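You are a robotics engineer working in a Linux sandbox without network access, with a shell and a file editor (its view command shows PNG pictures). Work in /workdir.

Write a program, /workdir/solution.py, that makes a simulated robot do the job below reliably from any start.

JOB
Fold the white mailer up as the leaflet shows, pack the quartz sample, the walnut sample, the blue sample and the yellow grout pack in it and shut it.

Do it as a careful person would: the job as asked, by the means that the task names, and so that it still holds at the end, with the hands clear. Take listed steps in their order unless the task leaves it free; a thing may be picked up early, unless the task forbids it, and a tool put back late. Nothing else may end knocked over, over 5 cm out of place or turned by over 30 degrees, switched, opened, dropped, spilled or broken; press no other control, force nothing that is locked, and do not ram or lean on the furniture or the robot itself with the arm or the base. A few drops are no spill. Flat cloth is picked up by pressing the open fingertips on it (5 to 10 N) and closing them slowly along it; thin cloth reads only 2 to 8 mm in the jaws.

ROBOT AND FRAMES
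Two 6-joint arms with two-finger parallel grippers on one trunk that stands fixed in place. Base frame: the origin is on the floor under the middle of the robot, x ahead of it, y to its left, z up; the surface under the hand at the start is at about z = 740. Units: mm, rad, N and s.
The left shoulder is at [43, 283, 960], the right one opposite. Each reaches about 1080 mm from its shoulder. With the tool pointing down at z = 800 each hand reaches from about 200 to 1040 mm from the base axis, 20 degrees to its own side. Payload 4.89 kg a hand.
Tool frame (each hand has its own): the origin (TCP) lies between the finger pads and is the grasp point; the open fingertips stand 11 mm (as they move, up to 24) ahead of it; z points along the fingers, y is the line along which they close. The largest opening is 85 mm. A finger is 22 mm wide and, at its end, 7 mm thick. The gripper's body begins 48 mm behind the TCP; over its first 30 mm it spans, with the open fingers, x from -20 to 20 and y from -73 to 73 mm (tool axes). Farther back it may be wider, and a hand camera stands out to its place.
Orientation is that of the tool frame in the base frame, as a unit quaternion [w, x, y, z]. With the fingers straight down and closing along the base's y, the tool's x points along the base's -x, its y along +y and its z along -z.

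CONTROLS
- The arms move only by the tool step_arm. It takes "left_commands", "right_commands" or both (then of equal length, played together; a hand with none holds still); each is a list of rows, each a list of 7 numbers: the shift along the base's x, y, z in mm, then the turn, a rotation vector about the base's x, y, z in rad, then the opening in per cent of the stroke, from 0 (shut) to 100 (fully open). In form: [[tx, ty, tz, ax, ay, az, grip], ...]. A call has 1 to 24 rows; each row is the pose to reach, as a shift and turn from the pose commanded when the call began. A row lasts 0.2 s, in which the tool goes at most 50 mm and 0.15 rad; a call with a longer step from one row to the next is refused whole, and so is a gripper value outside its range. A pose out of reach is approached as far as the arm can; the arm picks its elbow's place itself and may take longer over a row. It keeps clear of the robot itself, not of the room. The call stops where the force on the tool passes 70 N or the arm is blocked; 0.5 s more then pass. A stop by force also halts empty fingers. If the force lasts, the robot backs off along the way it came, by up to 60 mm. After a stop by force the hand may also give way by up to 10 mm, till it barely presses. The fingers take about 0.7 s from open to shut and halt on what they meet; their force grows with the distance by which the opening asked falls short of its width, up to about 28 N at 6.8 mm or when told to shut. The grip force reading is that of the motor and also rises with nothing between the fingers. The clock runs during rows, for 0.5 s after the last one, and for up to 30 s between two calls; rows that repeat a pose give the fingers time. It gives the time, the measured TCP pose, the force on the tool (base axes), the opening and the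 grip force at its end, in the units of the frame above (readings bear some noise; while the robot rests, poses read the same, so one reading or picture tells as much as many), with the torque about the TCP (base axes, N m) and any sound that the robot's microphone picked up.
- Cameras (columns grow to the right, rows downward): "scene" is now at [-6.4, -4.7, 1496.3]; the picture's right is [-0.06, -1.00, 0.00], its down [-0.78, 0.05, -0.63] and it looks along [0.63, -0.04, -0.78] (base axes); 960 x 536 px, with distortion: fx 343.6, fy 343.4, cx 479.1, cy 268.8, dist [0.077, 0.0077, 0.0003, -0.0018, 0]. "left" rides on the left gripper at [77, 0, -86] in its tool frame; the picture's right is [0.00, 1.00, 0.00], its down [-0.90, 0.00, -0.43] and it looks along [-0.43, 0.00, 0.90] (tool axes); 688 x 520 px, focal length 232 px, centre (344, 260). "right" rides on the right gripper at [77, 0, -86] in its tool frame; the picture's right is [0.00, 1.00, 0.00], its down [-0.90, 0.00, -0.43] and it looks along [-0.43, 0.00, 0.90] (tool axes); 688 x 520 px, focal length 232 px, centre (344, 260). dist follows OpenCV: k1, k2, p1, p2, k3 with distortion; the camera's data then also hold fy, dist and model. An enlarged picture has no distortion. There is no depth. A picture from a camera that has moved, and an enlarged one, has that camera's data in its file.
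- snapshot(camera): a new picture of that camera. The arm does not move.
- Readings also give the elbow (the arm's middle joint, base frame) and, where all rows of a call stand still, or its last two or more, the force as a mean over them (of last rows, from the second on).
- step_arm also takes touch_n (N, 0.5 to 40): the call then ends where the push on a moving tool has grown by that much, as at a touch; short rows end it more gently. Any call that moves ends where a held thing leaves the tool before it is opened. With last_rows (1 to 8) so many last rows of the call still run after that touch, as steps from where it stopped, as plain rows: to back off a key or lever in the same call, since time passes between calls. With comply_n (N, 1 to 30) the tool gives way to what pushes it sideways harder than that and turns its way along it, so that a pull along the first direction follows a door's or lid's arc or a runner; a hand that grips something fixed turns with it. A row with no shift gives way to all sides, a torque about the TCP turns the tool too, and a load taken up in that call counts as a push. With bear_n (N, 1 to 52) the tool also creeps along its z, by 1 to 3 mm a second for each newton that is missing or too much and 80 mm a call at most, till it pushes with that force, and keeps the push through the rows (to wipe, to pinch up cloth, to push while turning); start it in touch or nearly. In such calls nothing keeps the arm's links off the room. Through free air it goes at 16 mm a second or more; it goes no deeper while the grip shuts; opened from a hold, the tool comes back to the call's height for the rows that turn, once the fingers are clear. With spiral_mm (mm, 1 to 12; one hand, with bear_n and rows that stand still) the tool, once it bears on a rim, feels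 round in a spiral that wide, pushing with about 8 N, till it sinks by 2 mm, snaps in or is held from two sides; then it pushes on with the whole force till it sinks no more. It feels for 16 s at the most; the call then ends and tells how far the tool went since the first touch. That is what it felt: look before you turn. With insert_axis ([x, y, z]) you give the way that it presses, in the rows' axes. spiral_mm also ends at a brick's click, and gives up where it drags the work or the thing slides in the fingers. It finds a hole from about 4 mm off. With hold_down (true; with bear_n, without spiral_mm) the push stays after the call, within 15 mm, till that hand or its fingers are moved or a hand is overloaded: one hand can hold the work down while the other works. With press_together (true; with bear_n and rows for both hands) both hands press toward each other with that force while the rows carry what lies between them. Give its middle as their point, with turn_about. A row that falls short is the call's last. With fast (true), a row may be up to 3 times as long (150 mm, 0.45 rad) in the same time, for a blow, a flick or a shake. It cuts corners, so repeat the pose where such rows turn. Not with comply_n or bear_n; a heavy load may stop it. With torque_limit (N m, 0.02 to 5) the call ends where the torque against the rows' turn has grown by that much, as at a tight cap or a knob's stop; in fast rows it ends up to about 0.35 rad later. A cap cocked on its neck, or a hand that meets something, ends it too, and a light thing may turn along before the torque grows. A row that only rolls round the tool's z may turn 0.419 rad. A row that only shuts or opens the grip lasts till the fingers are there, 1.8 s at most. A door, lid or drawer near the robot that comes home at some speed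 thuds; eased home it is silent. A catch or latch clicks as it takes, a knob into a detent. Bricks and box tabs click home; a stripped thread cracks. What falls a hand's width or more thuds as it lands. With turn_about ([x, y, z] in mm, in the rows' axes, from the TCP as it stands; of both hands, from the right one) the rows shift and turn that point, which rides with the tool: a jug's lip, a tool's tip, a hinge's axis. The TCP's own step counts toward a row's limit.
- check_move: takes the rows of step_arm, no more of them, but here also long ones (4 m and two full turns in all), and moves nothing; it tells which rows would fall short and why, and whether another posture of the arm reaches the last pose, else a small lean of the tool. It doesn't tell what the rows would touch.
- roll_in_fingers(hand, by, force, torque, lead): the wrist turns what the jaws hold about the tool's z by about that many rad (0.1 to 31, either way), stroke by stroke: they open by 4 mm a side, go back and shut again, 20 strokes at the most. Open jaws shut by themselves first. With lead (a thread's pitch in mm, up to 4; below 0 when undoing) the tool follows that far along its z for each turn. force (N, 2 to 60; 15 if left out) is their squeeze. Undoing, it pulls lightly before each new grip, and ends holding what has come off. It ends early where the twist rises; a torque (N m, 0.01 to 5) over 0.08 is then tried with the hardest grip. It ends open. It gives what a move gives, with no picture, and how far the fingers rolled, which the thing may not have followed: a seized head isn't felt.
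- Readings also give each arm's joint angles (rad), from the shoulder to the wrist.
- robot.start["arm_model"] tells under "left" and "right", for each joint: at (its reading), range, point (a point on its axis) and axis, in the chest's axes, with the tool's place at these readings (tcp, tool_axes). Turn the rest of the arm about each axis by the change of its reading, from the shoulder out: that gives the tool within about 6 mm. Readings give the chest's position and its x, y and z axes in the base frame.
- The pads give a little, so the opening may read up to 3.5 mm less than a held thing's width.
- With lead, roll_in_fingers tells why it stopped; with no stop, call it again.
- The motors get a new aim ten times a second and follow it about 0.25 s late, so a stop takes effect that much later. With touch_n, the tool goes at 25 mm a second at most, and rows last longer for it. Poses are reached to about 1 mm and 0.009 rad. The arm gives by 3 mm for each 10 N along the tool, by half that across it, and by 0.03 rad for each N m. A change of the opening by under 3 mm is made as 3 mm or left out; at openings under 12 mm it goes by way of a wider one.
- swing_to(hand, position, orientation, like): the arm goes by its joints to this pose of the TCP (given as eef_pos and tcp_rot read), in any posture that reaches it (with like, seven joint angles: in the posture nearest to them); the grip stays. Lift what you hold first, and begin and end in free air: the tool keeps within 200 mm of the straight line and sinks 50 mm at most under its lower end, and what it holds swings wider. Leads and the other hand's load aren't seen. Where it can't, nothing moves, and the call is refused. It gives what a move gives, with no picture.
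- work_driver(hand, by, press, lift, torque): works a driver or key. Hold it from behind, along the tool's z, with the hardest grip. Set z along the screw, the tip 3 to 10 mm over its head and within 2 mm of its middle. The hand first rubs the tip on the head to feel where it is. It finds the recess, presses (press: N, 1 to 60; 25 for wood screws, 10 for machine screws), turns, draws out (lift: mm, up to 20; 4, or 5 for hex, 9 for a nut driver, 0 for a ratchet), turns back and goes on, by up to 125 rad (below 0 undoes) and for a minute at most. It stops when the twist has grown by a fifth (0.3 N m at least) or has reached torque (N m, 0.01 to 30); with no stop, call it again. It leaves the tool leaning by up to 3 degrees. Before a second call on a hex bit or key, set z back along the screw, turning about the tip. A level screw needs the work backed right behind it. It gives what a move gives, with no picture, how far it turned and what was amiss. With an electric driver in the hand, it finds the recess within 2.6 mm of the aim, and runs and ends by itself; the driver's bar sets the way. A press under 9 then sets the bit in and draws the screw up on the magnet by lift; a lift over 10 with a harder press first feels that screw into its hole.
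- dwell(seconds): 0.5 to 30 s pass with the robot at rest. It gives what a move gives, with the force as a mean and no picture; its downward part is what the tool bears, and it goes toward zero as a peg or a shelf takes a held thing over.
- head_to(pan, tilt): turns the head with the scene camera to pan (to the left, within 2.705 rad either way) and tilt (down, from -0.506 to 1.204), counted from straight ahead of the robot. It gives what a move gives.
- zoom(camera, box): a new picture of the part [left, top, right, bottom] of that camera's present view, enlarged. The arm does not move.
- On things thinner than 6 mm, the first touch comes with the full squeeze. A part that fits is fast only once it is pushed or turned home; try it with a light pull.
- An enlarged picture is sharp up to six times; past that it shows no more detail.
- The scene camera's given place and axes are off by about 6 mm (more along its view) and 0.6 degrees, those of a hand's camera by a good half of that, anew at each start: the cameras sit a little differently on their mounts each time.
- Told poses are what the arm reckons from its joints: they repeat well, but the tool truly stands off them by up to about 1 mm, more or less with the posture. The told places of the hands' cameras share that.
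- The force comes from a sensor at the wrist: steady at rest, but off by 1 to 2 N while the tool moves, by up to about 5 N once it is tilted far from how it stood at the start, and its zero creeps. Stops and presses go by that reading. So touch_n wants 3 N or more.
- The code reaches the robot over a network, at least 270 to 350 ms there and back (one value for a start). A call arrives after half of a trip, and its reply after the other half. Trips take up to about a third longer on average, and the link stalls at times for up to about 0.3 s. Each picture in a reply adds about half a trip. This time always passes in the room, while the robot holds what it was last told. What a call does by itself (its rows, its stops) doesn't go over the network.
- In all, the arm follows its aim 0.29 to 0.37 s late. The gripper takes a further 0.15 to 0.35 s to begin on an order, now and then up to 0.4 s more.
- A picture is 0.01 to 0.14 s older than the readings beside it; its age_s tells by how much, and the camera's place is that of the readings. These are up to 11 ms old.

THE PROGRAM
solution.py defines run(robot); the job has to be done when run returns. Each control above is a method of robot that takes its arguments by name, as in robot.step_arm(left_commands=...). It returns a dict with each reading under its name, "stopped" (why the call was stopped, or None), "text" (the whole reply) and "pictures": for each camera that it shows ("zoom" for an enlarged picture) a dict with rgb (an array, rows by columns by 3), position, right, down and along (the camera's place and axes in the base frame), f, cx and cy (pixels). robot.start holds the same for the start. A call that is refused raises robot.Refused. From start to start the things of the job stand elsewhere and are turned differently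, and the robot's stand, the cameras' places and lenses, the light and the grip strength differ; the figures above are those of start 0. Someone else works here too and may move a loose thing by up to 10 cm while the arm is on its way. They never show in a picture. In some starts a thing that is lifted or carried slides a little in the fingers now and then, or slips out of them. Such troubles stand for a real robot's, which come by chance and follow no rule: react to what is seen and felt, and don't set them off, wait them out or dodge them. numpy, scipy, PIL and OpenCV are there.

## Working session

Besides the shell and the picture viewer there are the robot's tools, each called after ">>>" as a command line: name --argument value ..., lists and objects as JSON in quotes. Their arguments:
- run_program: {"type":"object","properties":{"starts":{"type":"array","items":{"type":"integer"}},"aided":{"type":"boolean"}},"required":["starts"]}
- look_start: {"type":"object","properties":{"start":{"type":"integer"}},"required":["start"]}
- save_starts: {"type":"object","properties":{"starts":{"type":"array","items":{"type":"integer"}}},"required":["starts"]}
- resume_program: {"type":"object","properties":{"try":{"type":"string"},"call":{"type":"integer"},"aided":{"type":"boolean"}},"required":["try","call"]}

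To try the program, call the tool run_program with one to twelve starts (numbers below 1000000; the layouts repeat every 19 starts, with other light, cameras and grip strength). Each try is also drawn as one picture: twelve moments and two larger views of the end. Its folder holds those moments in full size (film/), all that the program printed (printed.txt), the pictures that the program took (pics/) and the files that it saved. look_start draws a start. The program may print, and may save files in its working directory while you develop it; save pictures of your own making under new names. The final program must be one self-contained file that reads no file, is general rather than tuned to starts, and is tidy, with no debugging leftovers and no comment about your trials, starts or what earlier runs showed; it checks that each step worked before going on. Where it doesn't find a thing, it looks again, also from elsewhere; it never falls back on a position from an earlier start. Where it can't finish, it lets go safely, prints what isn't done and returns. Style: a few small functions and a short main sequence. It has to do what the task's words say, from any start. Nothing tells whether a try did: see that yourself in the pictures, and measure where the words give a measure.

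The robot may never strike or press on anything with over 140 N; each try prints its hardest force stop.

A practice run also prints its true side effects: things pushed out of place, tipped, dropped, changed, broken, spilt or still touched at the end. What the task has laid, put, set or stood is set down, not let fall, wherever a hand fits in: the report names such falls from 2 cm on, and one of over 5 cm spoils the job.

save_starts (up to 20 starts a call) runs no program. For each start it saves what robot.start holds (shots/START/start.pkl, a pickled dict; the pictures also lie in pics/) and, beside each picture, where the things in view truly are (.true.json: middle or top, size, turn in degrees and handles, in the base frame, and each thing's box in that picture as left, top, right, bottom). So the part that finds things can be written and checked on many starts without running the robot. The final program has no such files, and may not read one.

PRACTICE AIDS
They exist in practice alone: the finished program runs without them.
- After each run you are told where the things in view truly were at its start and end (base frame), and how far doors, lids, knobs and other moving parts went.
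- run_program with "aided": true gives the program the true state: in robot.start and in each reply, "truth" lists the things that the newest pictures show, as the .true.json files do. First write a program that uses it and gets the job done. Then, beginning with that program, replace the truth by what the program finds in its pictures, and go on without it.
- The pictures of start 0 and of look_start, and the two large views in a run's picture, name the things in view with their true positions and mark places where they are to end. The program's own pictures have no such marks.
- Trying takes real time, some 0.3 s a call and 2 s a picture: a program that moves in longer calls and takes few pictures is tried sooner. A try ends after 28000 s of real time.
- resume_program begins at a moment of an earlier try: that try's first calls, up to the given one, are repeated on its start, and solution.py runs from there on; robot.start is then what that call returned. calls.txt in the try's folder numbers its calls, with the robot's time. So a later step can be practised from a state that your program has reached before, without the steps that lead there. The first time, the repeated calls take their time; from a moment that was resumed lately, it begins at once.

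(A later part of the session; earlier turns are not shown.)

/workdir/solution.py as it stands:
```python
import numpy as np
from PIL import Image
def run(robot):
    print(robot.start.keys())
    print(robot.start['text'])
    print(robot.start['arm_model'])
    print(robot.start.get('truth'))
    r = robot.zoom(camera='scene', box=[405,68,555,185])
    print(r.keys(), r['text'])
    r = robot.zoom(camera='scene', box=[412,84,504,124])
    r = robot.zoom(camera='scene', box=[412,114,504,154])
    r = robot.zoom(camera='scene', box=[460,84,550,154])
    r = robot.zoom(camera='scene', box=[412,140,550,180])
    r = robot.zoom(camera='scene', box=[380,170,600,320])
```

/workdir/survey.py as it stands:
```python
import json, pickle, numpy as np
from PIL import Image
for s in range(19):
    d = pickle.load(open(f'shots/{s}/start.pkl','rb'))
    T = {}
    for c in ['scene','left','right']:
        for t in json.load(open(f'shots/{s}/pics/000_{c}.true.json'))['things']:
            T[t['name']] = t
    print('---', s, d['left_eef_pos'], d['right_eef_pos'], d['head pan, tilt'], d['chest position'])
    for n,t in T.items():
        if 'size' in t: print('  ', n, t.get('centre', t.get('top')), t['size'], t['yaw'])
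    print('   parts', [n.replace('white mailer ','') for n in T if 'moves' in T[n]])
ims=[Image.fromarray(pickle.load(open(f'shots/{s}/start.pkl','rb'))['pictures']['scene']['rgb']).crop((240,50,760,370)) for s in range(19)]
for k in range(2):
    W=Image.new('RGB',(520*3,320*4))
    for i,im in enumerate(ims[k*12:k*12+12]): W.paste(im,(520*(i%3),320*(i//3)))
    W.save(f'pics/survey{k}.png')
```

View /workdir/pics/rect0.png

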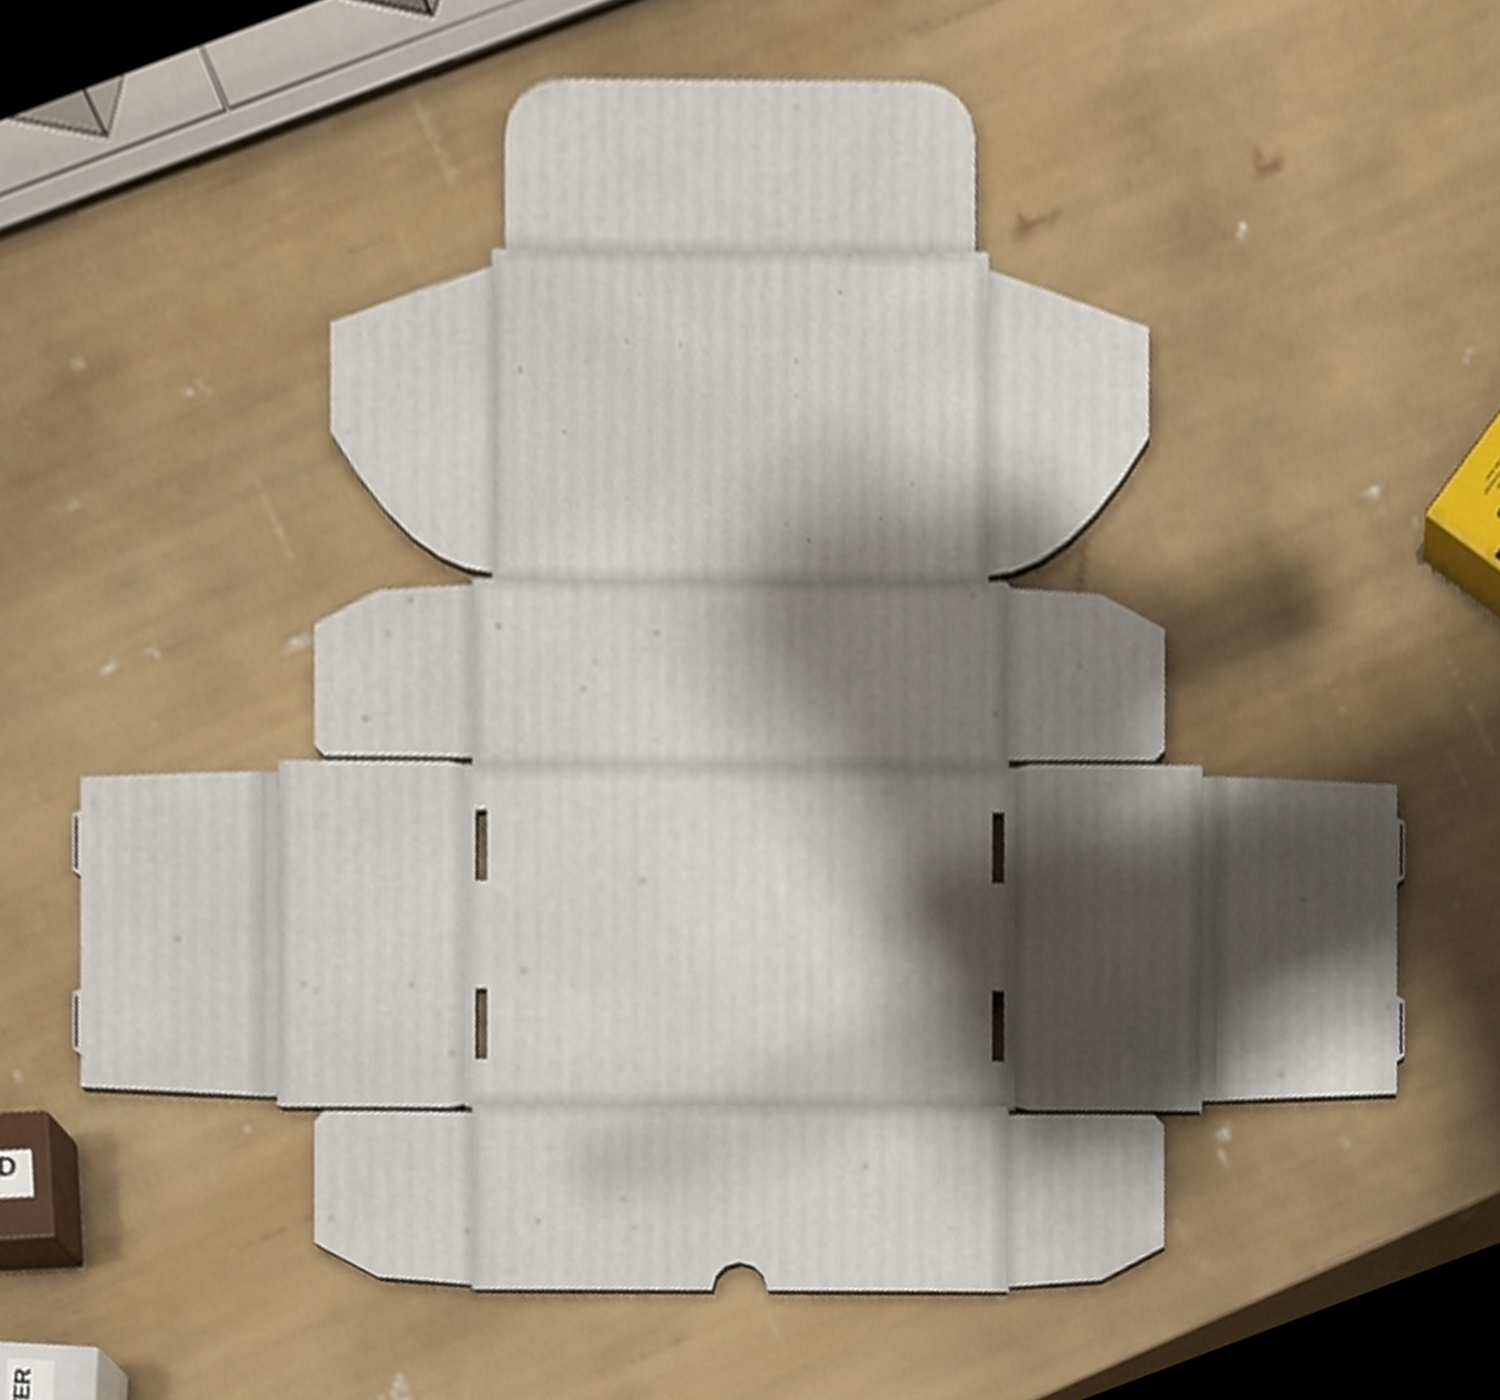

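```bash
mkdir -p /workdir/dev; cd /workdir; mv survey.py geom.py dev/
cat > dev/lib0.py <<'EOF'
import time
import numpy as np
import cv2
from scipy.spatial.transform import Rotation as Rot

TABLE = 740.0
def unit(v):
    v = np.asarray(v, float)
    return v / np.linalg.norm(v)

def tool(z, x):
    """Tool axes with fingers along z and the camera side towards x."""
    z = unit(z); x = np.asarray(x, float); x = unit(x - z * (x @ z))
    return np.column_stack([x, np.cross(z, x), z])

def tip_ahead(grip):
    return float(np.interp(grip, [0, 25, 50, 75, 100], [24, 23.3, 21, 17, 11]))

class Rig:
    def __init__(s, robot):
        s.robot = robot; s.r = robot.start; s.cmd = {}; s.grip = {}; s.truth = {}
        for h in ('left', 'right'):
            s.cmd[h] = s.pose(h); s.grip[h] = float(np.clip(s.r[h + '_width'] / 85 * 100, 0, 100))
        s.o = np.zeros(3); s.M = np.eye(3); s.n = 0
        s.note(s.r)
    def note(s, r):
        for t in r.get('truth') or []: s.truth[t['name'].replace('white mailer ', '')] = t
    def pose(s, h):
        w, x, y, z = s.r[h + '_tcp_rot']
        return np.array(s.r[h + '_eef_pos'], float), Rot.from_quat([x, y, z, w]).as_matrix()
    def frame(s, c, yaw):
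        s.o = np.array([c[0], c[1], TABLE]); s.M = Rot.from_euler('z', yaw, degrees=True).as_matrix()
    def frame_truth(s):
        t = s.truth['white mailer']; s.frame(t['centre'], t['yaw'])
    def tip(s, h):
        p, R = s.pose(h)
        return s.M.T @ (p + R[:, 2] * tip_ahead(s.r[h + '_width'] / .85) - s.o)
    def force(s, h):
        return s.M.T @ np.array(s.r[h + '_ft_force'])
    def W(s, tip, R, grip):
        R = s.M @ R
        return s.o + s.M @ np.asarray(tip, float) - R[:, 2] * tip_ahead(grip), R, grip
    def go(s, left=None, right=None, step=40, turn=0.14, **kw):
        """left/right: lists of (tip, R, grip) in the mailer frame, equal length"""
        paths = {h: [s.W(*w) for w in p] for h, p in (('left', left), ('right', right)) if p}
        rows = {h: [] for h in paths}
        last = {h: (*s.cmd[h], s.grip[h]) for h in paths}
        for i in range(max(map(len, paths.values()))):
            nxt = {h: p[min(i, len(p) - 1)] for h, p in paths.items()}
            rv = {h: Rot.from_matrix(nxt[h][1] @ last[h][1].T).as_rotvec() for h in paths}
            n = max(1, *(int(np.ceil(max(np.linalg.norm(nxt[h][0] - last[h][0]) / step, np.linalg.norm(rv[h]) / turn) - 1e-6)) for h in paths))
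            for h in paths:
                for k in range(1, n + 1):
                    f = k / n
                    rows[h].append((last[h][0] + f * (nxt[h][0] - last[h][0]), Rot.from_rotvec(f * rv[h]).as_matrix() @ last[h][1], last[h][2] + f * (nxt[h][2] - last[h][2])))
            last = nxt
        N = len(next(iter(rows.values())))
        for a in range(0, N, 24):
            args = {h + '_commands': [[*(p - s.cmd[h][0]), *Rot.from_matrix(R @ s.cmd[h][1].T).as_rotvec(), g] for p, R, g in rows[h][a:a + 24]] for h in rows}
            args = {k: np.array(v).tolist() for k, v in args.items()}
            s.r = s.robot.step_arm(**args, **kw); s.note(s.r); s.n += 1
            for h in rows:
                p, R, s.grip[h] = rows[h][min(a + 24, N) - 1]
                s.cmd[h] = s.pose(h) if s.r['stopped'] or 'bear_n' in kw or 'comply_n' in kw else (p, R)
            if s.r['stopped']: break
        return s.r['stopped']
    def log(s, tag, hands=('left', 'right')):
        print(f"[{s.n}] {tag} t={s.r['t']}", *(f"{h[0]} tip {np.round(s.tip(h), 1).tolist()} F {np.round(s.force(h), 1).tolist()} w {s.r[h + '_width']}" for h in hands), s.r['stopped'] or '')
    def snap(s, cam='scene'):
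        r = s.robot.snapshot(camera=cam); s.n += 1; s.note(r); return r
    def zoom(s, at=(0, 0, 30), half=300, cam='scene'):
        p = s.robot.start['pictures']['scene'] if not hasattr(s, 'scene') else s.scene
        X = s.o + s.M @ np.array(at, float) - p['position']; z = X @ p['along']
        x = p['cx'] + p['f'] * (X @ p['right']) / z; y = p['cy'] + p['f'] * (X @ p['down']) / z; w = half * p['f'] / z
        r = s.robot.zoom(camera='scene', box=[int(x - w), int(y - w * .56), int(x + w), int(y + w * .56)]); s.n += 1; s.note(r); return r
    def angles(s, r=None):
        T = {t['name'].replace('white mailer ', ''): t for t in (r or s.r).get('truth') or []}
        m = T.get('white mailer')
        print('    ', m and (m['centre'], m['yaw'], m['tilt']), {n: t['now'] for n, t in sorted(T.items()) if 'now' in t})
EOF
cat > dev/mk.sh <<'EOF'
#!/bin/bash
cd /workdir; cat "$@" > solution.py; python3 -m py_compile solution.py
EOF
chmod +x dev/mk.sh
cat > dev/e1.py <<'EOF'

def run(robot):
    g = Rig(robot); g.frame_truth()
    DN = (0, 0, -1)
    RL = tool(DN, (-1, 0, 0)); RR = tool(DN, (1, 0, 0))
    t0 = time.time()
    g.go(left=[((-40, 0, 100), RL, 100), ((-40, 0, 20), RL, 100)], right=[((280, 0, 100), RR, 0), ((280, 0, 20), RR, 0)]); g.log('above')
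    print(g.r['text'], list(g.r['pictures']), time.time() - t0)
    g.go(left=[((-40, 0, -10), RL, 100)], step=3, touch_n=4); g.log('touch'); print(g.r['text'])
    g.go(left=[(g.tip('left'), RL, 100)] * 3, bear_n=20, hold_down=True); g.log('hold'); print(g.r['text'])
    g.go(right=[((280, 0, -10), RR, 0)], step=3, touch_n=4); g.log('touch')
    z = g.tip('right')[2]
    g.go(right=[((280, 0, z + 2), RR, 0)], step=3); g.log('up')
    g.zoom((260, 0, 20), 100)
    g.go(right=[((255, 0, z + 2), RR, 0)], step=2, touch_n=4); g.log('edge')
    g.zoom((260, 0, 20), 100)
    u = g.tip('right')[0]
    for dz in (5, 10, 20):
        g.go(right=[((u - dz * dz / 140 - 0.5, 0, z + 2 + dz), RR, 0)], step=3); g.log('lift'); g.angles(g.zoom((200, 0, 20), 130))
EOF
dev/mk.sh dev/lib0.py dev/e1.py
```

```text
(no output)
```

>>> run_program --starts '[18]' --aided true

```text
start 18: the program ran to its end; ended at 22 s after 14 calls; force stops 0; side effects: wj mailer is still touched; picture: runs/003_start18/film.png
truly, at the start (base frame, mm): white mailer middle [591.0, 89.0, 741.0], turned -84.0 degrees; quartz sample middle [485.0, 438.0, 750.0], turned -131.0 degrees; white mailer inside top [595.0, 90.0, 743.0], turned -84.0 degrees; walnut sample middle [628.0, 419.0, 749.0], turned -26.0 degrees; blue sample middle [503.0, -355.0, 749.0], turned -10.0 degrees; yellow grout pack middle [637.0, -313.0, 749.0], turned -66.0 degrees; white mailer right inner wall middle [615.0, -133.0, 741.0], turned to 0.0 degrees (shut 90.0, open 0.0); white mailer right wall top middle [611.0, -94.0, 741.0], turned to 0.0 degrees (shut 90.0, open 0.0); white mailer left inner wall middle [567.0, 312.0, 741.0], turned to 0.0 degrees (shut 90.0, open 0.0); white mailer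 left back ear middle [678.0, 235.0, 741.0], turned to 0.0 degrees (shut 90.0, open 0.0); white mailer left wall top middle [571.0, 273.0, 741.0], turned to 0.0 degrees (shut 90.0, open 0.0); white mailer right outer wall middle [606.0, -55.0, 741.0], turned to -0.0 degrees (shut 90.0, open 0.0); white mailer left lid wing middle [782.0, 235.0, 741.0], turned to 0.0 degrees (shut 90.0, open 0.0); white mailer left outer wall middle [575.0, 234.0, 741.0], turned to -0.0 degrees (shut 90.0, open 0.0); white mailer right back ear middle [707.0, -34.0, 741.0], turned to 0.0 degrees (shut 90.0, open 0.0); white mailer right front ear middle [504.0, -56.0, 741.0], turned to -0.0 degrees (shut 90.0, open 0.0)
truly, at the end (base frame, mm): white mailer middle [591.0, 89.0, 741.0], turned -84.0 degrees; quartz sample middle [485.0, 438.0, 750.0], turned -131.0 degrees; white mailer inside top [595.0, 90.0, 743.0], turned -84.0 degrees; walnut sample middle [628.0, 419.0, 749.0], turned -26.0 degrees; blue sample middle [503.0, -355.0, 749.0], turned -10.0 degrees; yellow grout pack middle [637.0, -313.0, 749.0], turned -66.0 degrees; white mailer right inner wall middle [615.0, -133.0, 742.0], turned to -0.0 degrees (shut 90.0, open 0.0); white mailer right wall top middle [611.0, -94.0, 742.0], turned to 0.0 degrees (shut 90.0, open 0.0); white mailer left outer wall middle [576.0, 234.0, 741.0], turned to 0.0 degrees (shut 90.0, open 0.0); white mailer back wall middle [694.0, 100.0, 741.0], turned to 0.0 degrees (shut 90.0, open 0.0); white mailer front wall middle [489.0, 78.0, 741.0], turned to 0.0 degrees (shut 90.0, open 0.0); white mailer right outer wall middle [607.0, -55.0, 742.0], turned to 0.0 degrees (shut 90.0, open 0.0); white mailer left back ear middle [678.0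, 235.0, 741.0], turned to 0.0 degrees (shut 90.0, open 0.0); white mailer left front ear middle [476.0, 213.0, 741.0], turned to 0.0 degrees (shut 90.0, open 0.0); white mailer left wall top middle [571.0, 273.0, 741.0], turned to -0.0 degrees (shut 90.0, open 0.0); white mailer right front ear middle [504.0, -56.0, 742.0], turned to 0.0 degrees (shut 90.0, open 0.0)
truly, parts that move: white mailer right inner wall turns from 90 (shut) to 0 (open) degrees: 0 at the start, 0 to 0 on the way, -0 at the end; white mailer right wall top turns from 90 (shut) to 0 (open) degrees: 0 at the start, 0 to 0 on the way, 0 at the end; white mailer left inner wall turns from 90 (shut) to 0 (open) degrees: 0 at the start, 0 to 0 on the way, 0 at the end; white mailer left back ear turns from 90 (shut) to 0 (open) degrees: 0 at the start, 0 to 0 on the way, 0 at the end; white mailer left wall top turns from 90 (shut) to 0 (open) degrees: 0 at the start, 0 to 0 on the way, -0 at the end; white mailer right outer wall turns from 90 (shut) to 0 (open) degrees: -0 at the start, -0 to -0 on the way, 0 at the end; white mailer left lid wing turns from 90 (shut) to 0 (open) degrees: 0 at the start, 0 to 0 on the way, 0 at the end; white mailer left outer wall turns from 90 (shut) to 0 (open) degrees: -0 at the start, -0 to -0 on the way, 0 at the end
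dth: 85.7
left_grip_force: 0.6
left_joint angles: [0.281, 0.621, 0.0, 1.861, 2.482, 1.571, -1.187]
left_elbow: [295.9, 344.9, 1305.0]
right_eef_pos: [620.1, -189.7, 784.4]
right_tcp_rot: [0.0, 0.744, -0.668, -0.001]
right_ft_force: [0.2, -0.5, 0.3]
right_mean force: [-0.01, -0.5, 0.26]
right_moment: [0.07, 0.03, 0.01]
right_width: 0.0
right_grip_force: 27.2
right_joint angles: [0.166, 0.569, 0.0, 1.84, 2.409, 1.569, -1.511]
right_elbow: [285.0, -375.1, 1318.0]
left joints allow a turn about the tool's z of: [1.745, -4.189]
chest position: [-0.4, -0.0, 960.1]
chest axes: [[1.0, 0.0, 0.0005], [0.0, 1.0, 0.0], [-0.0005, 0.0, 1.0]]
head pan, tilt: [0.154, 0.944]
[4] touch t=10.6 l tip [-40.0, 0.4, 2.4] F [-3.0, -5.2, 20.2] w 85.7 r tip [279.9, -0.4, 0.5] F [0.3, -0.0, 0.2] w 0.0 stopped in row 9 (right hand): the force on the tool changed by as much as was asked; the commanded pose now lies on the row's line, as far along as the tool got
[5] up t=11.8 l tip [-40.0, 0.4, 2.4] F [-2.6, -4.9, 20.0] w 85.7 r tip [279.6, 0.4, 2.0] F [0.2, 0.4, -0.3] w 0.0 
[7] edge t=15.2 l tip [-40.0, 0.4, 2.4] F [-2.8, -4.5, 20.1] w 85.7 r tip [269.2, -0.2, 2.9] F [1.2, 0.4, -0.2] w 0.0 stopped in row 9 (right hand): the force on the tool changed by as much as was asked; the commanded pose now lies on the row's line, as far along as the tool got
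[9] lift t=17.1 l tip [-40.0, 0.4, 2.4] F [-2.5, -4.4, 19.8] w 85.7 r tip [268.0, 0.3, 7.4] F [0.1, -0.1, 0.1] w 0.0 
     ([591.0, 89.0, 741.0], -84.0, 0) {'back wall': 0.0, 'front wall': 0.0, 'left back ear': 0.0, 'left front ear': 0.0, 'left outer wall': 0.0, 'left wall top': -0.0, 'right front ear': 0.0, 'right inner wall': 0.0, 'right outer wall': 0.0, 'right wall top': 0.0}
[11] lift t=19.2 l tip [-40.0, 0.5, 2.4] F [-2.7, -4.3, 20.1] w 85.7 r tip [268.0, 0.6, 12.1] F [0.3, 0.1, -0.2] w 0.0 
     ([591.0, 89.0, 741.0], -84.0, 0) {'back wall': 0.0, 'front wall': 0.0, 'left back ear': 0.0, 'left front ear': 0.0, 'left outer wall': 0.0, 'left wall top': -0.0, 'right front ear': 0.0, 'right inner wall': -0.0, 'right outer wall': 0.0, 'right wall top': 0.0}
[13] lift t=21.6 l tip [-40.0, 0.5, 2.4] F [-2.5, -4.5, 20.1] w 85.7 r tip [265.7, 0.3, 21.5] F [-0.3, 0.0, -0.2] w 0.0 
     ([591.0, 89.0, 741.0], -84.0, 0) {'back wall': 0.0, 'front wall': 0.0, 'left back ear': 0.0, 'left front ear': 0.0, 'left outer wall': 0.0, 'left wall top': -0.0, 'right front ear': 0.0, 'right inner wall': -0.0, 'right outer wall': 0.0, 'right wall top': 0.0}
```

```bash
cd /workdir; cut -c1-330 runs/003_start18/printed.txt | grep -v -E "^(left_|right_|chest|head|t:)" | head -30; head -30 runs/003_start18/printed.txt | cut -c1-200; ls runs/003_start18/pics; cat runs/003_start18/calls.txt
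```

```text
[1] above t=3.7 l tip [-40.1, -0.0, 20.1] F [-0.1, 0.2, 0.1] w 85.3 r tip [280.1, 0.3, 20.0] F [0.6, 0.0, 0.3] w 0.0 
left joints allow a turn about the tool's z of: [1.745, -4.189]
right joints allow a turn about the tool's z of: [4.538, -1.396]
[2] touch t=6.2 l tip [-40.0, 0.1, 2.9] F [0.2, -0.0, 1.0] w 85.3 r tip [280.2, 0.2, 20.1] F [0.5, -0.1, 0.5] w 0.0 stopped in row 8 (left hand): the force on the tool changed by as much as was asked; the commanded pose now lies on the row's line, as far along as the tool got
left joints allow a turn about the tool's z of: [1.745, -4.189]
stopped in row 8 (left hand): the force on the tool changed by as much as was asked; the commanded pose now lies on the row's line, as far along as the tool got
[3] hold t=8.0 l tip [-40.0, 0.3, 2.5] F [-2.7, -4.8, 19.2] w 85.7 r tip [280.2, -0.2, 20.4] F [0.5, 0.1, 0.3] w 0.0 
left joints allow a turn about the tool's z of: [1.745, -4.189]
[4] touch t=10.6 l tip [-40.0, 0.4, 2.4] F [-3.0, -5.2, 20.2] w 85.7 r tip [279.9, -0.4, 0.5] F [0.3, -0.0, 0.2] w 0.0 stopped in row 9 (right hand): the force on the tool changed by as much as was asked; the commanded pose now lies on the row's line, as far along as the tool got
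[5] up t=11.8 l tip [-40.0, 0.4, 2.4] F [-2.6, -4.9, 20.0] w 85.7 r tip [279.6, 0.4, 2.0] F [0.2, 0.4, -0.3] w 0.0 
[7] edge t=15.2 l tip [-40.0, 0.4, 2.4] F [-2.8, -4.5, 20.1] w 85.7 r tip [269.2, -0.2, 2.9] F [1.2, 0.4, -0.2] w 0.0 stopped in row 9 (right hand): the force on the tool changed by as much as was asked; the commanded pose now lies on the row's line, as far along as the tool got
[9] lift t=17.1 l tip [-40.0, 0.4, 2.4] F [-2.5, -4.4, 19.8] w 85.7 r tip [268.0, 0.3, 7.4] F [0.1, -0.1, 0.1] w 0.0 
     ([591.0, 89.0, 741.0], -84.0, 0) {'back wall': 0.0, 'front wall': 0.0, 'left back ear': 0.0, 'left front ear': 0.0, 'left outer wall': 0.0, 'left wall top': -0.0, 'right front ear': 0.0, 'right inner wall': 0.0, 'right outer wall': 0.0, 'right wall top': 0.0}
[11] lift t=19.2 l tip [-40.0, 0.5, 2.4] F [-2.7, -4.3, 20.1] w 85.7 r tip [268.0, 0.6, 12.1] F [0.3, 0.1, -0.2] w 0.0 
     ([591.0, 89.0, 741.0], -84.0, 0) {'back wall': 0.0, 'front wall': 0.0, 'left back ear': 0.0, 'left front ear': 0.0, 'left outer wall': 0.0, 'left wall top': -0.0, 'right front ear': 0.0, 'right inner wall': -0.0, 'right outer wall': 0.0, 'right wall top': 0.0}
[13] lift t=21.6 l tip [-40.0, 0.5, 2.4] F [-2.5, -4.5, 20.1] w 85.7 r tip [265.7, 0.3, 21.5] F [-0.3, 0.0, -0.2] w 0.0 
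     ([591.0, 89.0, 741.0], -84.0, 0) {'back wall': 0.0, 'front wall': 0.0, 'left back ear': 0.0, 'left front ear': 0.0, 'left outer wall': 0.0, 'left wall top': -0.0, 'right front ear': 0.0, 'right inner wall': -0.0, 'right outer wall': 0.0, 'right wall top': 0.0}
[1] above t=3.7 l tip [-40.1, -0.0, 20.1] F [-0.1, 0.2, 0.1] w 85.3 r tip [280.1, 0.3, 20.0] F [0.6, 0.0, 0.3] w 0.0 
t: 3.7
left_eef_pos: [586.8, 128.9, 771.1]
left_tcp_rot: [-0.001, 0.67, 0.743, 0.0]
left_ft_force: [0.2, 0.1, 0.1]
left_moment: [-0.02, 0.03, 0.0]
left_width: 85.3
left_grip_force: 0.0
left_joint angles: [0.281, 0.588, 0.0, 1.857, 2.442, 1.571, -1.187]
left_elbow: [284.0, 348.0, 1313.9]
right_eef_pos: [620.6, -189.6, 784.0]
right_tcp_rot: [0.0, 0.744, -0.668, -0.001]
right_ft_force: [0.1, -0.6, 0.3]
right_moment: [0.08, 0.01, 0.01]
right_width: 0.0
right_grip_force: 27.4
right_joint angles: [0.166, 0.571, 0.0, 1.84, 2.407, 1.569, -1.511]
right_elbow: [285.0, -375.1, 1318.0]
left joints allow a turn about the tool's z of: [1.745, -4.189]
right joints allow a turn about the tool's z of: [4.538, -1.396]
chest position: [0.1, -0.0, 960.1]
chest axes: [[1.0, 0.0, -0.0001], [0.0, 1.0, 0.0], [0.0001, 0.0, 1.0]]
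head pan, tilt: [0.154, 0.944] [] 4.252429723739624
[2] touch t=6.2 l tip [-40.0, 0.1, 2.9] F [0.2, -0.0, 1.0] w 85.3 r tip [280.2, 0.2, 20.1] F [0.5, -0.1, 0.5] w 0.0 stopped in row 8 (left hand): the force on the tool changed by as much as was asked;
t: 6.2
left_eef_pos: [586.9, 128.8, 753.9]
left_tcp_rot: [0.0, 0.67, 0.743, 0.0]
left_ft_force: [0.0, -0.2, 1.0]
left_moment: [0.03, -0.03, 0.0]
left_width: 85.3
000_left.json
000_left.png
000_right.json
000_right.png
000_scene.json
000_scene.png
008_zoom.json
008_zoom.png
010_zoom.json
010_zoom.png
013_zoom.json
013_zoom.png
015_zoom.json
015_zoom.png
017_zoom.json
017_zoom.png
1 3.7 s step_arm
2 6.2 s step_arm
3 8.0 s step_arm
4 10.6 s step_arm
5 11.8 s step_arm
6 12.4 s zoom
7 15.2 s step_arm
8 15.6 s zoom
9 17.1 s step_arm
10 17.5 s zoom
11 19.2 s step_arm
12 19.6 s zoom
13 21.6 s step_arm
14 21.9 s zoom
```

View /workdir/runs/003_start18/pics/010_zoom.png

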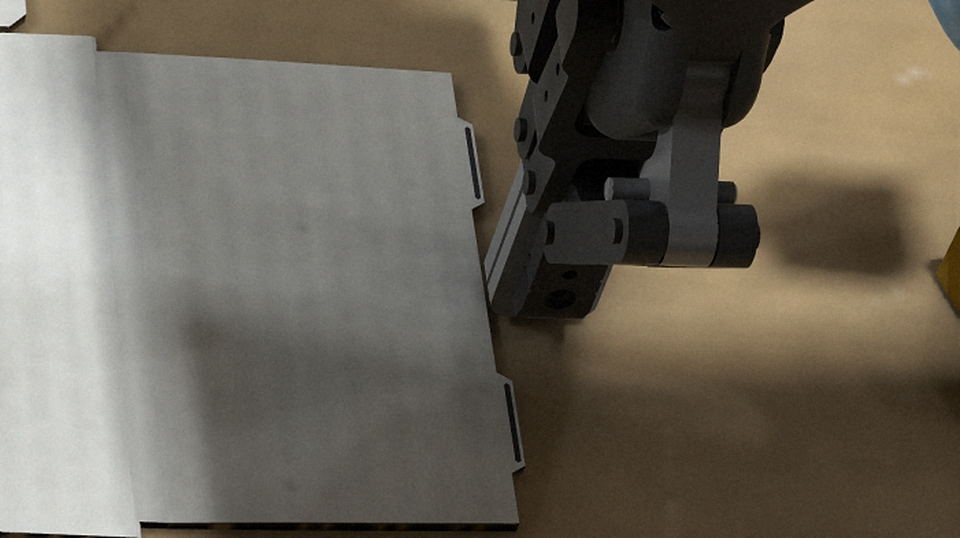

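View /workdir/runs/003_start18/film/11_22s.png

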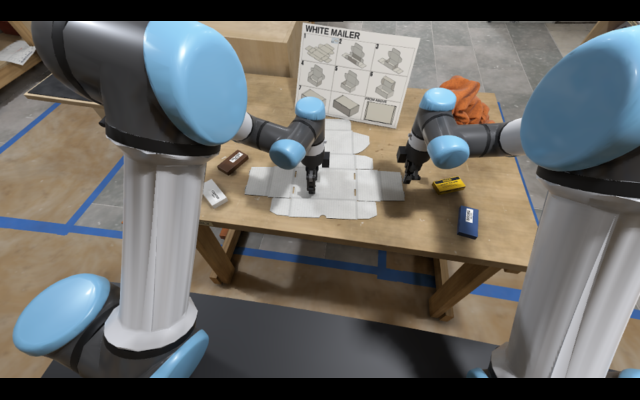

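```bash
cd /workdir; sed -i "s/s.r\['stopped'\] or '')/(s.r['stopped'] or '')[:60])/" dev/lib0.py
cat > dev/e2.py <<'EOF'

def run(robot):
    g = Rig(robot); g.frame_truth()
    DN = (0, 0, -1)
    RL = tool(DN, (-1, 0, 0)); RR = tool(DN, (0, -1, 0))
    g.go(left=[((-70, 0, 100), RL, 100), ((-70, 0, 15), RL, 100)], right=[((60, -160, 100), RR, 0), ((60, -160, 15), RR, 0)]); g.log('above')
    g.go(left=[((-70, 0, -10), RL, 100)], step=3, touch_n=4); g.log('touch')
    g.go(left=[(g.tip('left'), RL, 100)] * 3, bear_n=25, hold_down=True); g.log('hold')
    g.go(right=[((60, -160, -10), RR, 0)], step=3, touch_n=4); g.log('touch')
    z = g.tip('right')[2]
    g.go(right=[((60, -160, z + .5), RR, 0), ((60, -140, z + .5), RR, 0)], step=2, touch_n=4); g.log('edge')
    v = g.tip('right')[1]
    g.go(right=[((60, v + 2, z + .5), RR, 0)], step=2); g.log('press')
    r = -66.5 - (v + 2 + 11)
    def arc(a): 
        a = np.radians(a); return ((60, -66.5 - r * np.cos(a) - 11, z + .5 + r * np.sin(a)), RR, 0)
    for a in (5, 10, 20, 30):
        g.go(right=[arc(a)], step=3); g.log('lift %d' % a, ['right']); g.angles(g.zoom((0, -100, 20), 200))
    # let go of the edge, then sweep it up from outside
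    p = g.tip('right')
    g.go(right=[(p + (0, -20, 0), RR, 0)], step=5); g.log('off', ['right']); g.angles(g.zoom((0, -100, 20), 200))
EOF
dev/mk.sh dev/lib0.py dev/e2.py
```

```text
(no output)
```

>>> run_program --starts '[18]' --aided true

```text
start 18: the program ran to its end; ended at 26 s after 16 calls; force stops 0; side effects: wj mailer is still touched; picture: runs/004_start18/film.png
truly, at the start (base frame, mm): white mailer middle [591.0, 89.0, 741.0], turned -84.0 degrees; quartz sample middle [485.0, 438.0, 750.0], turned -131.0 degrees; white mailer inside top [595.0, 90.0, 743.0], turned -84.0 degrees; walnut sample middle [628.0, 419.0, 749.0], turned -26.0 degrees; blue sample middle [503.0, -355.0, 749.0], turned -10.0 degrees; yellow grout pack middle [637.0, -313.0, 749.0], turned -66.0 degrees; white mailer right inner wall middle [615.0, -133.0, 741.0], turned to 0.0 degrees (shut 90.0, open 0.0); white mailer right wall top middle [611.0, -94.0, 741.0], turned to 0.0 degrees (shut 90.0, open 0.0); white mailer left inner wall middle [567.0, 312.0, 741.0], turned to 0.0 degrees (shut 90.0, open 0.0); white mailer left back ear middle [678.0, 235.0, 741.0], turned to 0.0 degrees (shut 90.0, open 0.0); white mailer left wall top middle [571.0, 273.0, 741.0], turned to 0.0 degrees (shut 90.0, open 0.0); white mailer right outer wall middle [606.0, -55.0, 741.0], turned to -0.0 degrees (shut 90.0, open 0.0); white mailer left lid wing middle [782.0, 235.0, 741.0], turned to 0.0 degrees (shut 90.0, open 0.0); white mailer left outer wall middle [575.0, 234.0, 741.0], turned to -0.0 degrees (shut 90.0, open 0.0); white mailer right back ear middle [707.0, -34.0, 741.0], turned to 0.0 degrees (shut 90.0, open 0.0); white mailer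 right front ear middle [504.0, -56.0, 741.0], turned to -0.0 degrees (shut 90.0, open 0.0)
truly, at the end (base frame, mm): white mailer middle [592.0, 89.0, 741.0], turned -84.0 degrees; quartz sample middle [485.0, 438.0, 750.0], turned -131.0 degrees; white mailer inside top [596.0, 90.0, 743.0], turned -84.0 degrees; walnut sample middle [628.0, 419.0, 749.0], turned -26.0 degrees; blue sample middle [503.0, -355.0, 749.0], turned -10.0 degrees; yellow grout pack middle [637.0, -313.0, 749.0], turned -66.0 degrees; white mailer left outer wall middle [576.0, 233.0, 742.0], turned to 0.0 degrees (shut 90.0, open 0.0); white mailer front wall middle [490.0, 78.0, 742.0], turned to 0.9 degrees (shut 90.0, open 0.0); white mailer right front ear middle [506.0, -56.0, 742.0], turned to 0.0 degrees (shut 90.0, open 0.0); white mailer left wall top middle [571.0, 273.0, 742.0], turned to -0.0 degrees (shut 90.0, open 0.0); white mailer left back ear middle [678.0, 235.0, 742.0], turned to 0.0 degrees (shut 90.0, open 0.0); white mailer left front ear middle [476.0, 212.0, 742.0], turned to 0.0 degrees (shut 90.0, open 0.0); white mailer back wall middle [694.0, 101.0, 741.0], turned to 0.0 degrees (shut 90.0, open 0.0); white mailer left inner wall middle [567.0, 312.0, 742.0], turned to -0.0 degrees (shut 90.0, open 0.0); white mailer right outer wall middle [608.0, -55.0, 741.0], turned to -0.0 degrees (shut 90.0, open 0.0); white mailer right wall top middle [612.0, -94.0, 741.0], turned to 0.0 degrees (shut 90.0, open 0.0)
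truly, parts that move: white mailer right inner wall turns from 90 (shut) to 0 (open) degrees: 0 at the start, 0 to 0 on the way, 0 at the end; white mailer right wall top turns from 90 (shut) to 0 (open) degrees: 0 at the start, 0 to 0 on the way, 0 at the end; white mailer left inner wall turns from 90 (shut) to 0 (open) degrees: 0 at the start, 0 to 0 on the way, -0 at the end; white mailer left back ear turns from 90 (shut) to 0 (open) degrees: 0 at the start, 0 to 0 on the way, 0 at the end; white mailer left wall top turns from 90 (shut) to 0 (open) degrees: 0 at the start, 0 to 0 on the way, -0 at the end; white mailer right outer wall turns from 90 (shut) to 0 (open) degrees: -0 at the start, -0 to -0 on the way, -0 at the end; white mailer left lid wing turns from 90 (shut) to 0 (open) degrees: 0 at the start, 0 to 0 on the way, 0 at the end; white mailer left outer wall turns from 90 (shut) to 0 (open) degrees: -0 at the start, -0 to -0 on the way, 0 at the end
15.0] F [0.4, 0.1, 0.3] w 0.0 
[2] touch t=6.0 l tip [-70.1, 0.3, 2.9] F [0.1, -0.5, 1.8] w 85.3 r tip [59.8, -159.9, 15.2] F [0.3, 0.2, 0.0] w 0.0 stopped in row 7 (left hand): the force on the tool changed 
[3] hold t=7.7 l tip [-70.1, 0.5, 2.4] F [-3.4, -6.1, 25.1] w 85.7 r tip [59.9, -160.2, 15.4] F [0.2, -0.1, 0.2] w 0.0 
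[4] touch t=10.2 l tip [-69.8, 0.5, 2.5] F [-3.3, -5.7, 24.8] w 85.7 r tip [59.7, -160.9, 0.7] F [0.4, -0.1, 0.0] w 0.0 stopped in row 8 (right hand): the force on the tool changed
[5] edge t=12.7 l tip [-69.9, 1.2, 2.4] F [-2.4, -4.0, 24.5] w 85.7 r tip [59.9, -150.0, 0.9] F [0.2, -0.3, 0.0] w 0.0 stopped in row 8 (right hand): the force on the tool changed
[6] press t=14.1 l tip [-69.9, 1.2, 2.4] F [-2.1, -3.9, 24.2] w 85.7 r tip [60.0, -149.4, 1.2] F [0.6, -4.0, 0.3] w 0.0 
[7] lift 5 t=15.8 r tip [59.8, -149.1, 5.8] F [0.5, -3.4, -1.5] w 0.0 
     ([592.0, 89.0, 741.0], -84.0, 0) {'back wall': 0.0, 'front wall': 3.4, 'left back ear': 0.0, 'left front ear': 0.0, 'left inner wall': -0.0, 'left outer wall': 0.0, 'left wall top': -0.0, 'right front ear': 0.0, 'right outer wall': 0.0, 'right wall top': 0.0}
[9] lift 10 t=17.9 r tip [59.8, -146.8, 13.5] F [0.2, 0.3, -0.5] w 0.0 
     ([592.0, 89.0, 741.0], -84.0, 0) {'back wall': 0.0, 'front wall': 0.9, 'left back ear': 0.0, 'left front ear': 0.0, 'left inner wall': -0.0, 'left outer wall': 0.0, 'left wall top': -0.0, 'right front ear': 0.0, 'right outer wall': 0.0, 'right wall top': -0.0}
[11] lift 20 t=20.6 r tip [60.1, -143.4, 25.8] F [-0.0, -0.2, -0.1] w 0.0 
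     ([592.0, 89.0, 741.0], -84.0, 0) {'back wall': 0.0, 'front wall': 0.9, 'left back ear': 0.0, 'left front ear': 0.0, 'left inner wall': -0.0, 'left outer wall': 0.0, 'left wall top': -0.0, 'right front ear': 0.0, 'right outer wall': 0.0, 'right wall top': 0.0}
[13] lift 30 t=23.1 r tip [60.0, -138.4, 36.4] F [0.2, -0.3, -0.1] w 0.0 
     ([592.0, 89.0, 741.0], -84.0, 0) {'back wall': 0.0, 'front wall': 0.9, 'left back ear': 0.0, 'left front ear': 0.0, 'left inner wall': -0.0, 'left outer wall': 0.0, 'left wall top': -0.0, 'right front ear': 0.0, 'right outer wall': -0.0, 'right wall top': 0.0}
[15] off t=25.5 r tip [59.9, -157.8, 36.4] F [0.6, 0.0, -0.1] w 0.0 
     ([592.0, 89.0, 741.0], -84.0, 0) {'back wall': 0.0, 'front wall': 0.9, 'left back ear': 0.0, 'left front ear': 0.0, 'left inner wall': -0.0, 'left outer wall': 0.0, 'left wall top': -0.0, 'right front ear': 0.0, 'right outer wall': -0.0, 'right wall top': 0.0}
```

```bash
cd /workdir; cat >> dev/lib0.py <<'EOF'
    def ang(s, *names, at=(0, 0, 30), half=300):
        r = s.zoom(at, half); T = {t['name'].replace('white mailer ', ''): t for t in r.get('truth') or []}
        m = T.get('white mailer')
        print('      ', m and (m['centre'], m['yaw'], m['tilt']), {n: t['now'] for n, t in sorted(T.items()) if 'now' in t and (n in names or abs(t['now']) > .3)})
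EOF
cat > dev/e2.py <<'EOF'

def run(robot):
    g = Rig(robot); g.frame_truth()
    DN = (0, 0, -1)
    RL = tool(DN, (-1, 0, 0)); RR = tool(DN, (0, -1, 0))
    g.go(left=[((-60, 0, 100), RL, 100), ((-60, 0, 15), RL, 100)], right=[((60, -160, 100), RR, 0), ((60, -160, 15), RR, 0)])
    g.go(left=[((-60, 0, -10), RL, 100)], step=3, touch_n=4)
    g.go(left=[(g.tip('left'), RL, 100)] * 3, bear_n=40, hold_down=True); g.log('hold')
    g.go(right=[((60, -160, -10), RR, 0)], step=3, touch_n=4); g.log('touch')
    z = g.tip('right')[2] - .5
    g.go(right=[((60, -160, z), RR, 0), ((60, -140, z), RR, 0)], step=2, touch_n=4); g.log('edge')
    v = g.tip('right')[1]
    P = 4.5
    g.go(right=[((60, v + P, z), RR, 0)], step=2); g.log('press')
    r = -66.5 - (v + P + 11)
    def arc(a): 
        a = np.radians(a); return ((60, -66.5 - r * np.cos(a) - 11, z + r * np.sin(a)), RR, 0)
    for a in (3, 6, 10, 15, 20, 30):
        g.go(right=[arc(a)], step=3); g.log('lift %d' % a, ['right']); g.ang('front wall', at=(0, -100, 20), half=200)
    # let go of the edge, then sweep it up from outside
    p = g.tip('right')
    g.go(right=[(p + (0, -20, 0), RR, 0)], step=5); g.log('off', ['right']); g.ang('front wall', at=(0, -100, 20), half=200)
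EOF
dev/mk.sh dev/lib0.py dev/e2.py
```

```text
(no output)
```

>>> run_program --starts '[18]' --aided true

```text
start 18: the program ran to its end; ended at 30 s after 20 calls; force stops 0; side effects: wj mailer is still touched; picture: runs/005_start18/film.png
truly, at the start (base frame, mm): white mailer middle [591.0, 89.0, 741.0], turned -84.0 degrees; quartz sample middle [485.0, 438.0, 750.0], turned -131.0 degrees; white mailer inside top [595.0, 90.0, 743.0], turned -84.0 degrees; walnut sample middle [628.0, 419.0, 749.0], turned -26.0 degrees; blue sample middle [503.0, -355.0, 749.0], turned -10.0 degrees; yellow grout pack middle [637.0, -313.0, 749.0], turned -66.0 degrees; white mailer right inner wall middle [615.0, -133.0, 741.0], turned to 0.0 degrees (shut 90.0, open 0.0); white mailer right wall top middle [611.0, -94.0, 741.0], turned to 0.0 degrees (shut 90.0, open 0.0); white mailer left inner wall middle [567.0, 312.0, 741.0], turned to 0.0 degrees (shut 90.0, open 0.0); white mailer left back ear middle [678.0, 235.0, 741.0], turned to 0.0 degrees (shut 90.0, open 0.0); white mailer left wall top middle [571.0, 273.0, 741.0], turned to 0.0 degrees (shut 90.0, open 0.0); white mailer right outer wall middle [606.0, -55.0, 741.0], turned to -0.0 degrees (shut 90.0, open 0.0); white mailer left lid wing middle [782.0, 235.0, 741.0], turned to 0.0 degrees (shut 90.0, open 0.0); white mailer left outer wall middle [575.0, 234.0, 741.0], turned to -0.0 degrees (shut 90.0, open 0.0); white mailer right back ear middle [707.0, -34.0, 741.0], turned to 0.0 degrees (shut 90.0, open 0.0); white mailer right front ear middle [504.0, -56.0, 741.0], turned to -0.0 degrees (shut 90.0, open 0.0)
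truly, at the end (base frame, mm): white mailer middle [591.0, 89.0, 741.0], turned -84.0 degrees; quartz sample middle [485.0, 438.0, 750.0], turned -131.0 degrees; white mailer inside top [595.0, 90.0, 743.0], turned -84.0 degrees; walnut sample middle [628.0, 419.0, 749.0], turned -26.0 degrees; blue sample middle [503.0, -355.0, 749.0], turned -10.0 degrees; yellow grout pack middle [637.0, -313.0, 749.0], turned -66.0 degrees; white mailer left outer wall middle [576.0, 234.0, 741.0], turned to 0.0 degrees (shut 90.0, open 0.0); white mailer front wall middle [489.0, 78.0, 741.0], turned to 0.0 degrees (shut 90.0, open 0.0); white mailer right front ear middle [504.0, -56.0, 742.0], turned to 0.0 degrees (shut 90.0, open 0.0); white mailer back wall middle [694.0, 100.0, 741.0], turned to 0.0 degrees (shut 90.0, open 0.0); white mailer left wall top middle [572.0, 273.0, 742.0], turned to -0.0 degrees (shut 90.0, open 0.0); white mailer left back ear middle [678.0, 234.0, 741.0], turned to 0.0 degrees (shut 90.0, open 0.0); white mailer left front ear middle [476.0, 213.0, 741.0], turned to 0.0 degrees (shut 90.0, open 0.0); white mailer left inner wall middle [567.0, 312.0, 742.0], turned to -0.0 degrees (shut 90.0, open 0.0); white mailer right outer wall middle [607.0, -55.0, 741.0], turned to -0.0 degrees (shut 90.0, open 0.0); white mailer lid middle [795.0, 111.0, 742.0], turned to -0.0 degrees (shut 90.0, open 0.0)
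truly, parts that move: white mailer right inner wall turns from 90 (shut) to 0 (open) degrees: 0 at the start, 0 to 0 on the way, 0 at the end; white mailer right wall top turns from 90 (shut) to 0 (open) degrees: 0 at the start, 0 to 0 on the way, -0 at the end; white mailer left inner wall turns from 90 (shut) to 0 (open) degrees: 0 at the start, 0 to 0 on the way, -0 at the end; white mailer left back ear turns from 90 (shut) to 0 (open) degrees: 0 at the start, 0 to 0 on the way, 0 at the end; white mailer left wall top turns from 90 (shut) to 0 (open) degrees: 0 at the start, 0 to 0 on the way, -0 at the end; white mailer right outer wall turns from 90 (shut) to 0 (open) degrees: -0 at the start, -0 to -0 on the way, -0 at the end; white mailer left lid wing turns from 90 (shut) to 0 (open) degrees: 0 at the start, 0 to 0 on the way, 0 at the end; white mailer left outer wall turns from 90 (shut) to 0 (open) degrees: -0 at the start, -0 to -0 on the way, 0 at the end
[3] hold t=7.7 l tip [-60.1, 0.6, 2.6] F [-5.1, -8.7, 36.2] w 85.7 r tip [59.9, -160.4, 15.6] F [0.1, -0.1, 0.1] w 0.0 
[4] touch t=10.2 l tip [-60.0, 0.7, 2.5] F [-5.5, -7.3, 41.3] w 86.0 r tip [59.7, -160.4, 0.7] F [0.4, -0.0, 0.1] w 0.0 stopped in row 8 (right hand): the force on the tool changed
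[5] edge t=11.8 l tip [-60.0, 0.8, 2.5] F [-5.5, -7.0, 40.6] w 86.0 r tip [60.3, -159.4, 0.4] F [0.2, 0.8, 1.5] w 0.0 stopped in row 4 (right hand): the force on the tool changed
[6] press t=13.5 l tip [-60.0, 0.8, 2.5] F [-5.3, -7.0, 40.8] w 86.0 r tip [59.9, -155.4, 0.4] F [0.1, -1.3, 1.6] w 0.0 
[7] lift 3 t=14.9 r tip [59.8, -154.6, 3.9] F [0.1, -0.1, -0.5] w 0.0 
       ([591.0, 89.0, 741.0], -84.0, 0) {'front wall': 0.0}
[9] lift 6 t=16.9 r tip [59.8, -154.7, 7.9] F [0.2, 0.1, -0.1] w 0.0 
       ([591.0, 89.0, 741.0], -84.0, 0) {'front wall': 0.0}
[11] lift 10 t=18.9 r tip [59.6, -154.1, 12.3] F [0.3, 0.2, -0.5] w 0.0 
       ([591.0, 89.0, 741.0], -84.0, 0) {'front wall': 0.0}
[13] lift 15 t=22.0 r tip [59.7, -152.3, 18.9] F [0.1, -0.1, -0.3] w 0.0 
       ([591.0, 89.0, 741.0], -84.0, 0) {'front wall': 0.0}
[15] lift 20 t=24.2 r tip [60.0, -149.7, 25.2] F [0.1, -0.3, -0.2] w 0.0 
       ([591.0, 89.0, 741.0], -84.0, 0) {'front wall': 0.0}
[17] lift 30 t=26.8 r tip [59.6, -144.5, 37.5] F [0.6, -0.4, -0.4] w 0.0 
       ([591.0, 89.0, 741.0], -84.0, 0) {'front wall': 0.0}
[19] off t=29.5 r tip [59.6, -164.4, 36.2] F [0.4, 0.2, -0.3] w 0.0 
       ([591.0, 89.0, 741.0], -84.0, 0) {'front wall': 0.0}
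```

```bash
cd /workdir; python3 - <<'EOF'
s=open('dev/e2.py').read()
s=s.replace("""    g.go(right=[((60, -160, z), RR, 0), ((60, -140, z), RR, 0)], step=2, touch_n=4); g.log('edge')
    v = g.tip('right')[1]
""","    v = -150.3\n").replace("z = g.tip('right')[2] - .5","z = g.tip('right')[2] - .3").replace("P = 4.5","P = 5")
open('dev/e2.py','w').write(s)
EOF
dev/mk.sh dev/lib0.py dev/e2.py
```

```text
(no output)
```

>>> resume_program --try "005_start18" --call 0 --aided true

```text
refused: call: 1 to 20 in that try
```

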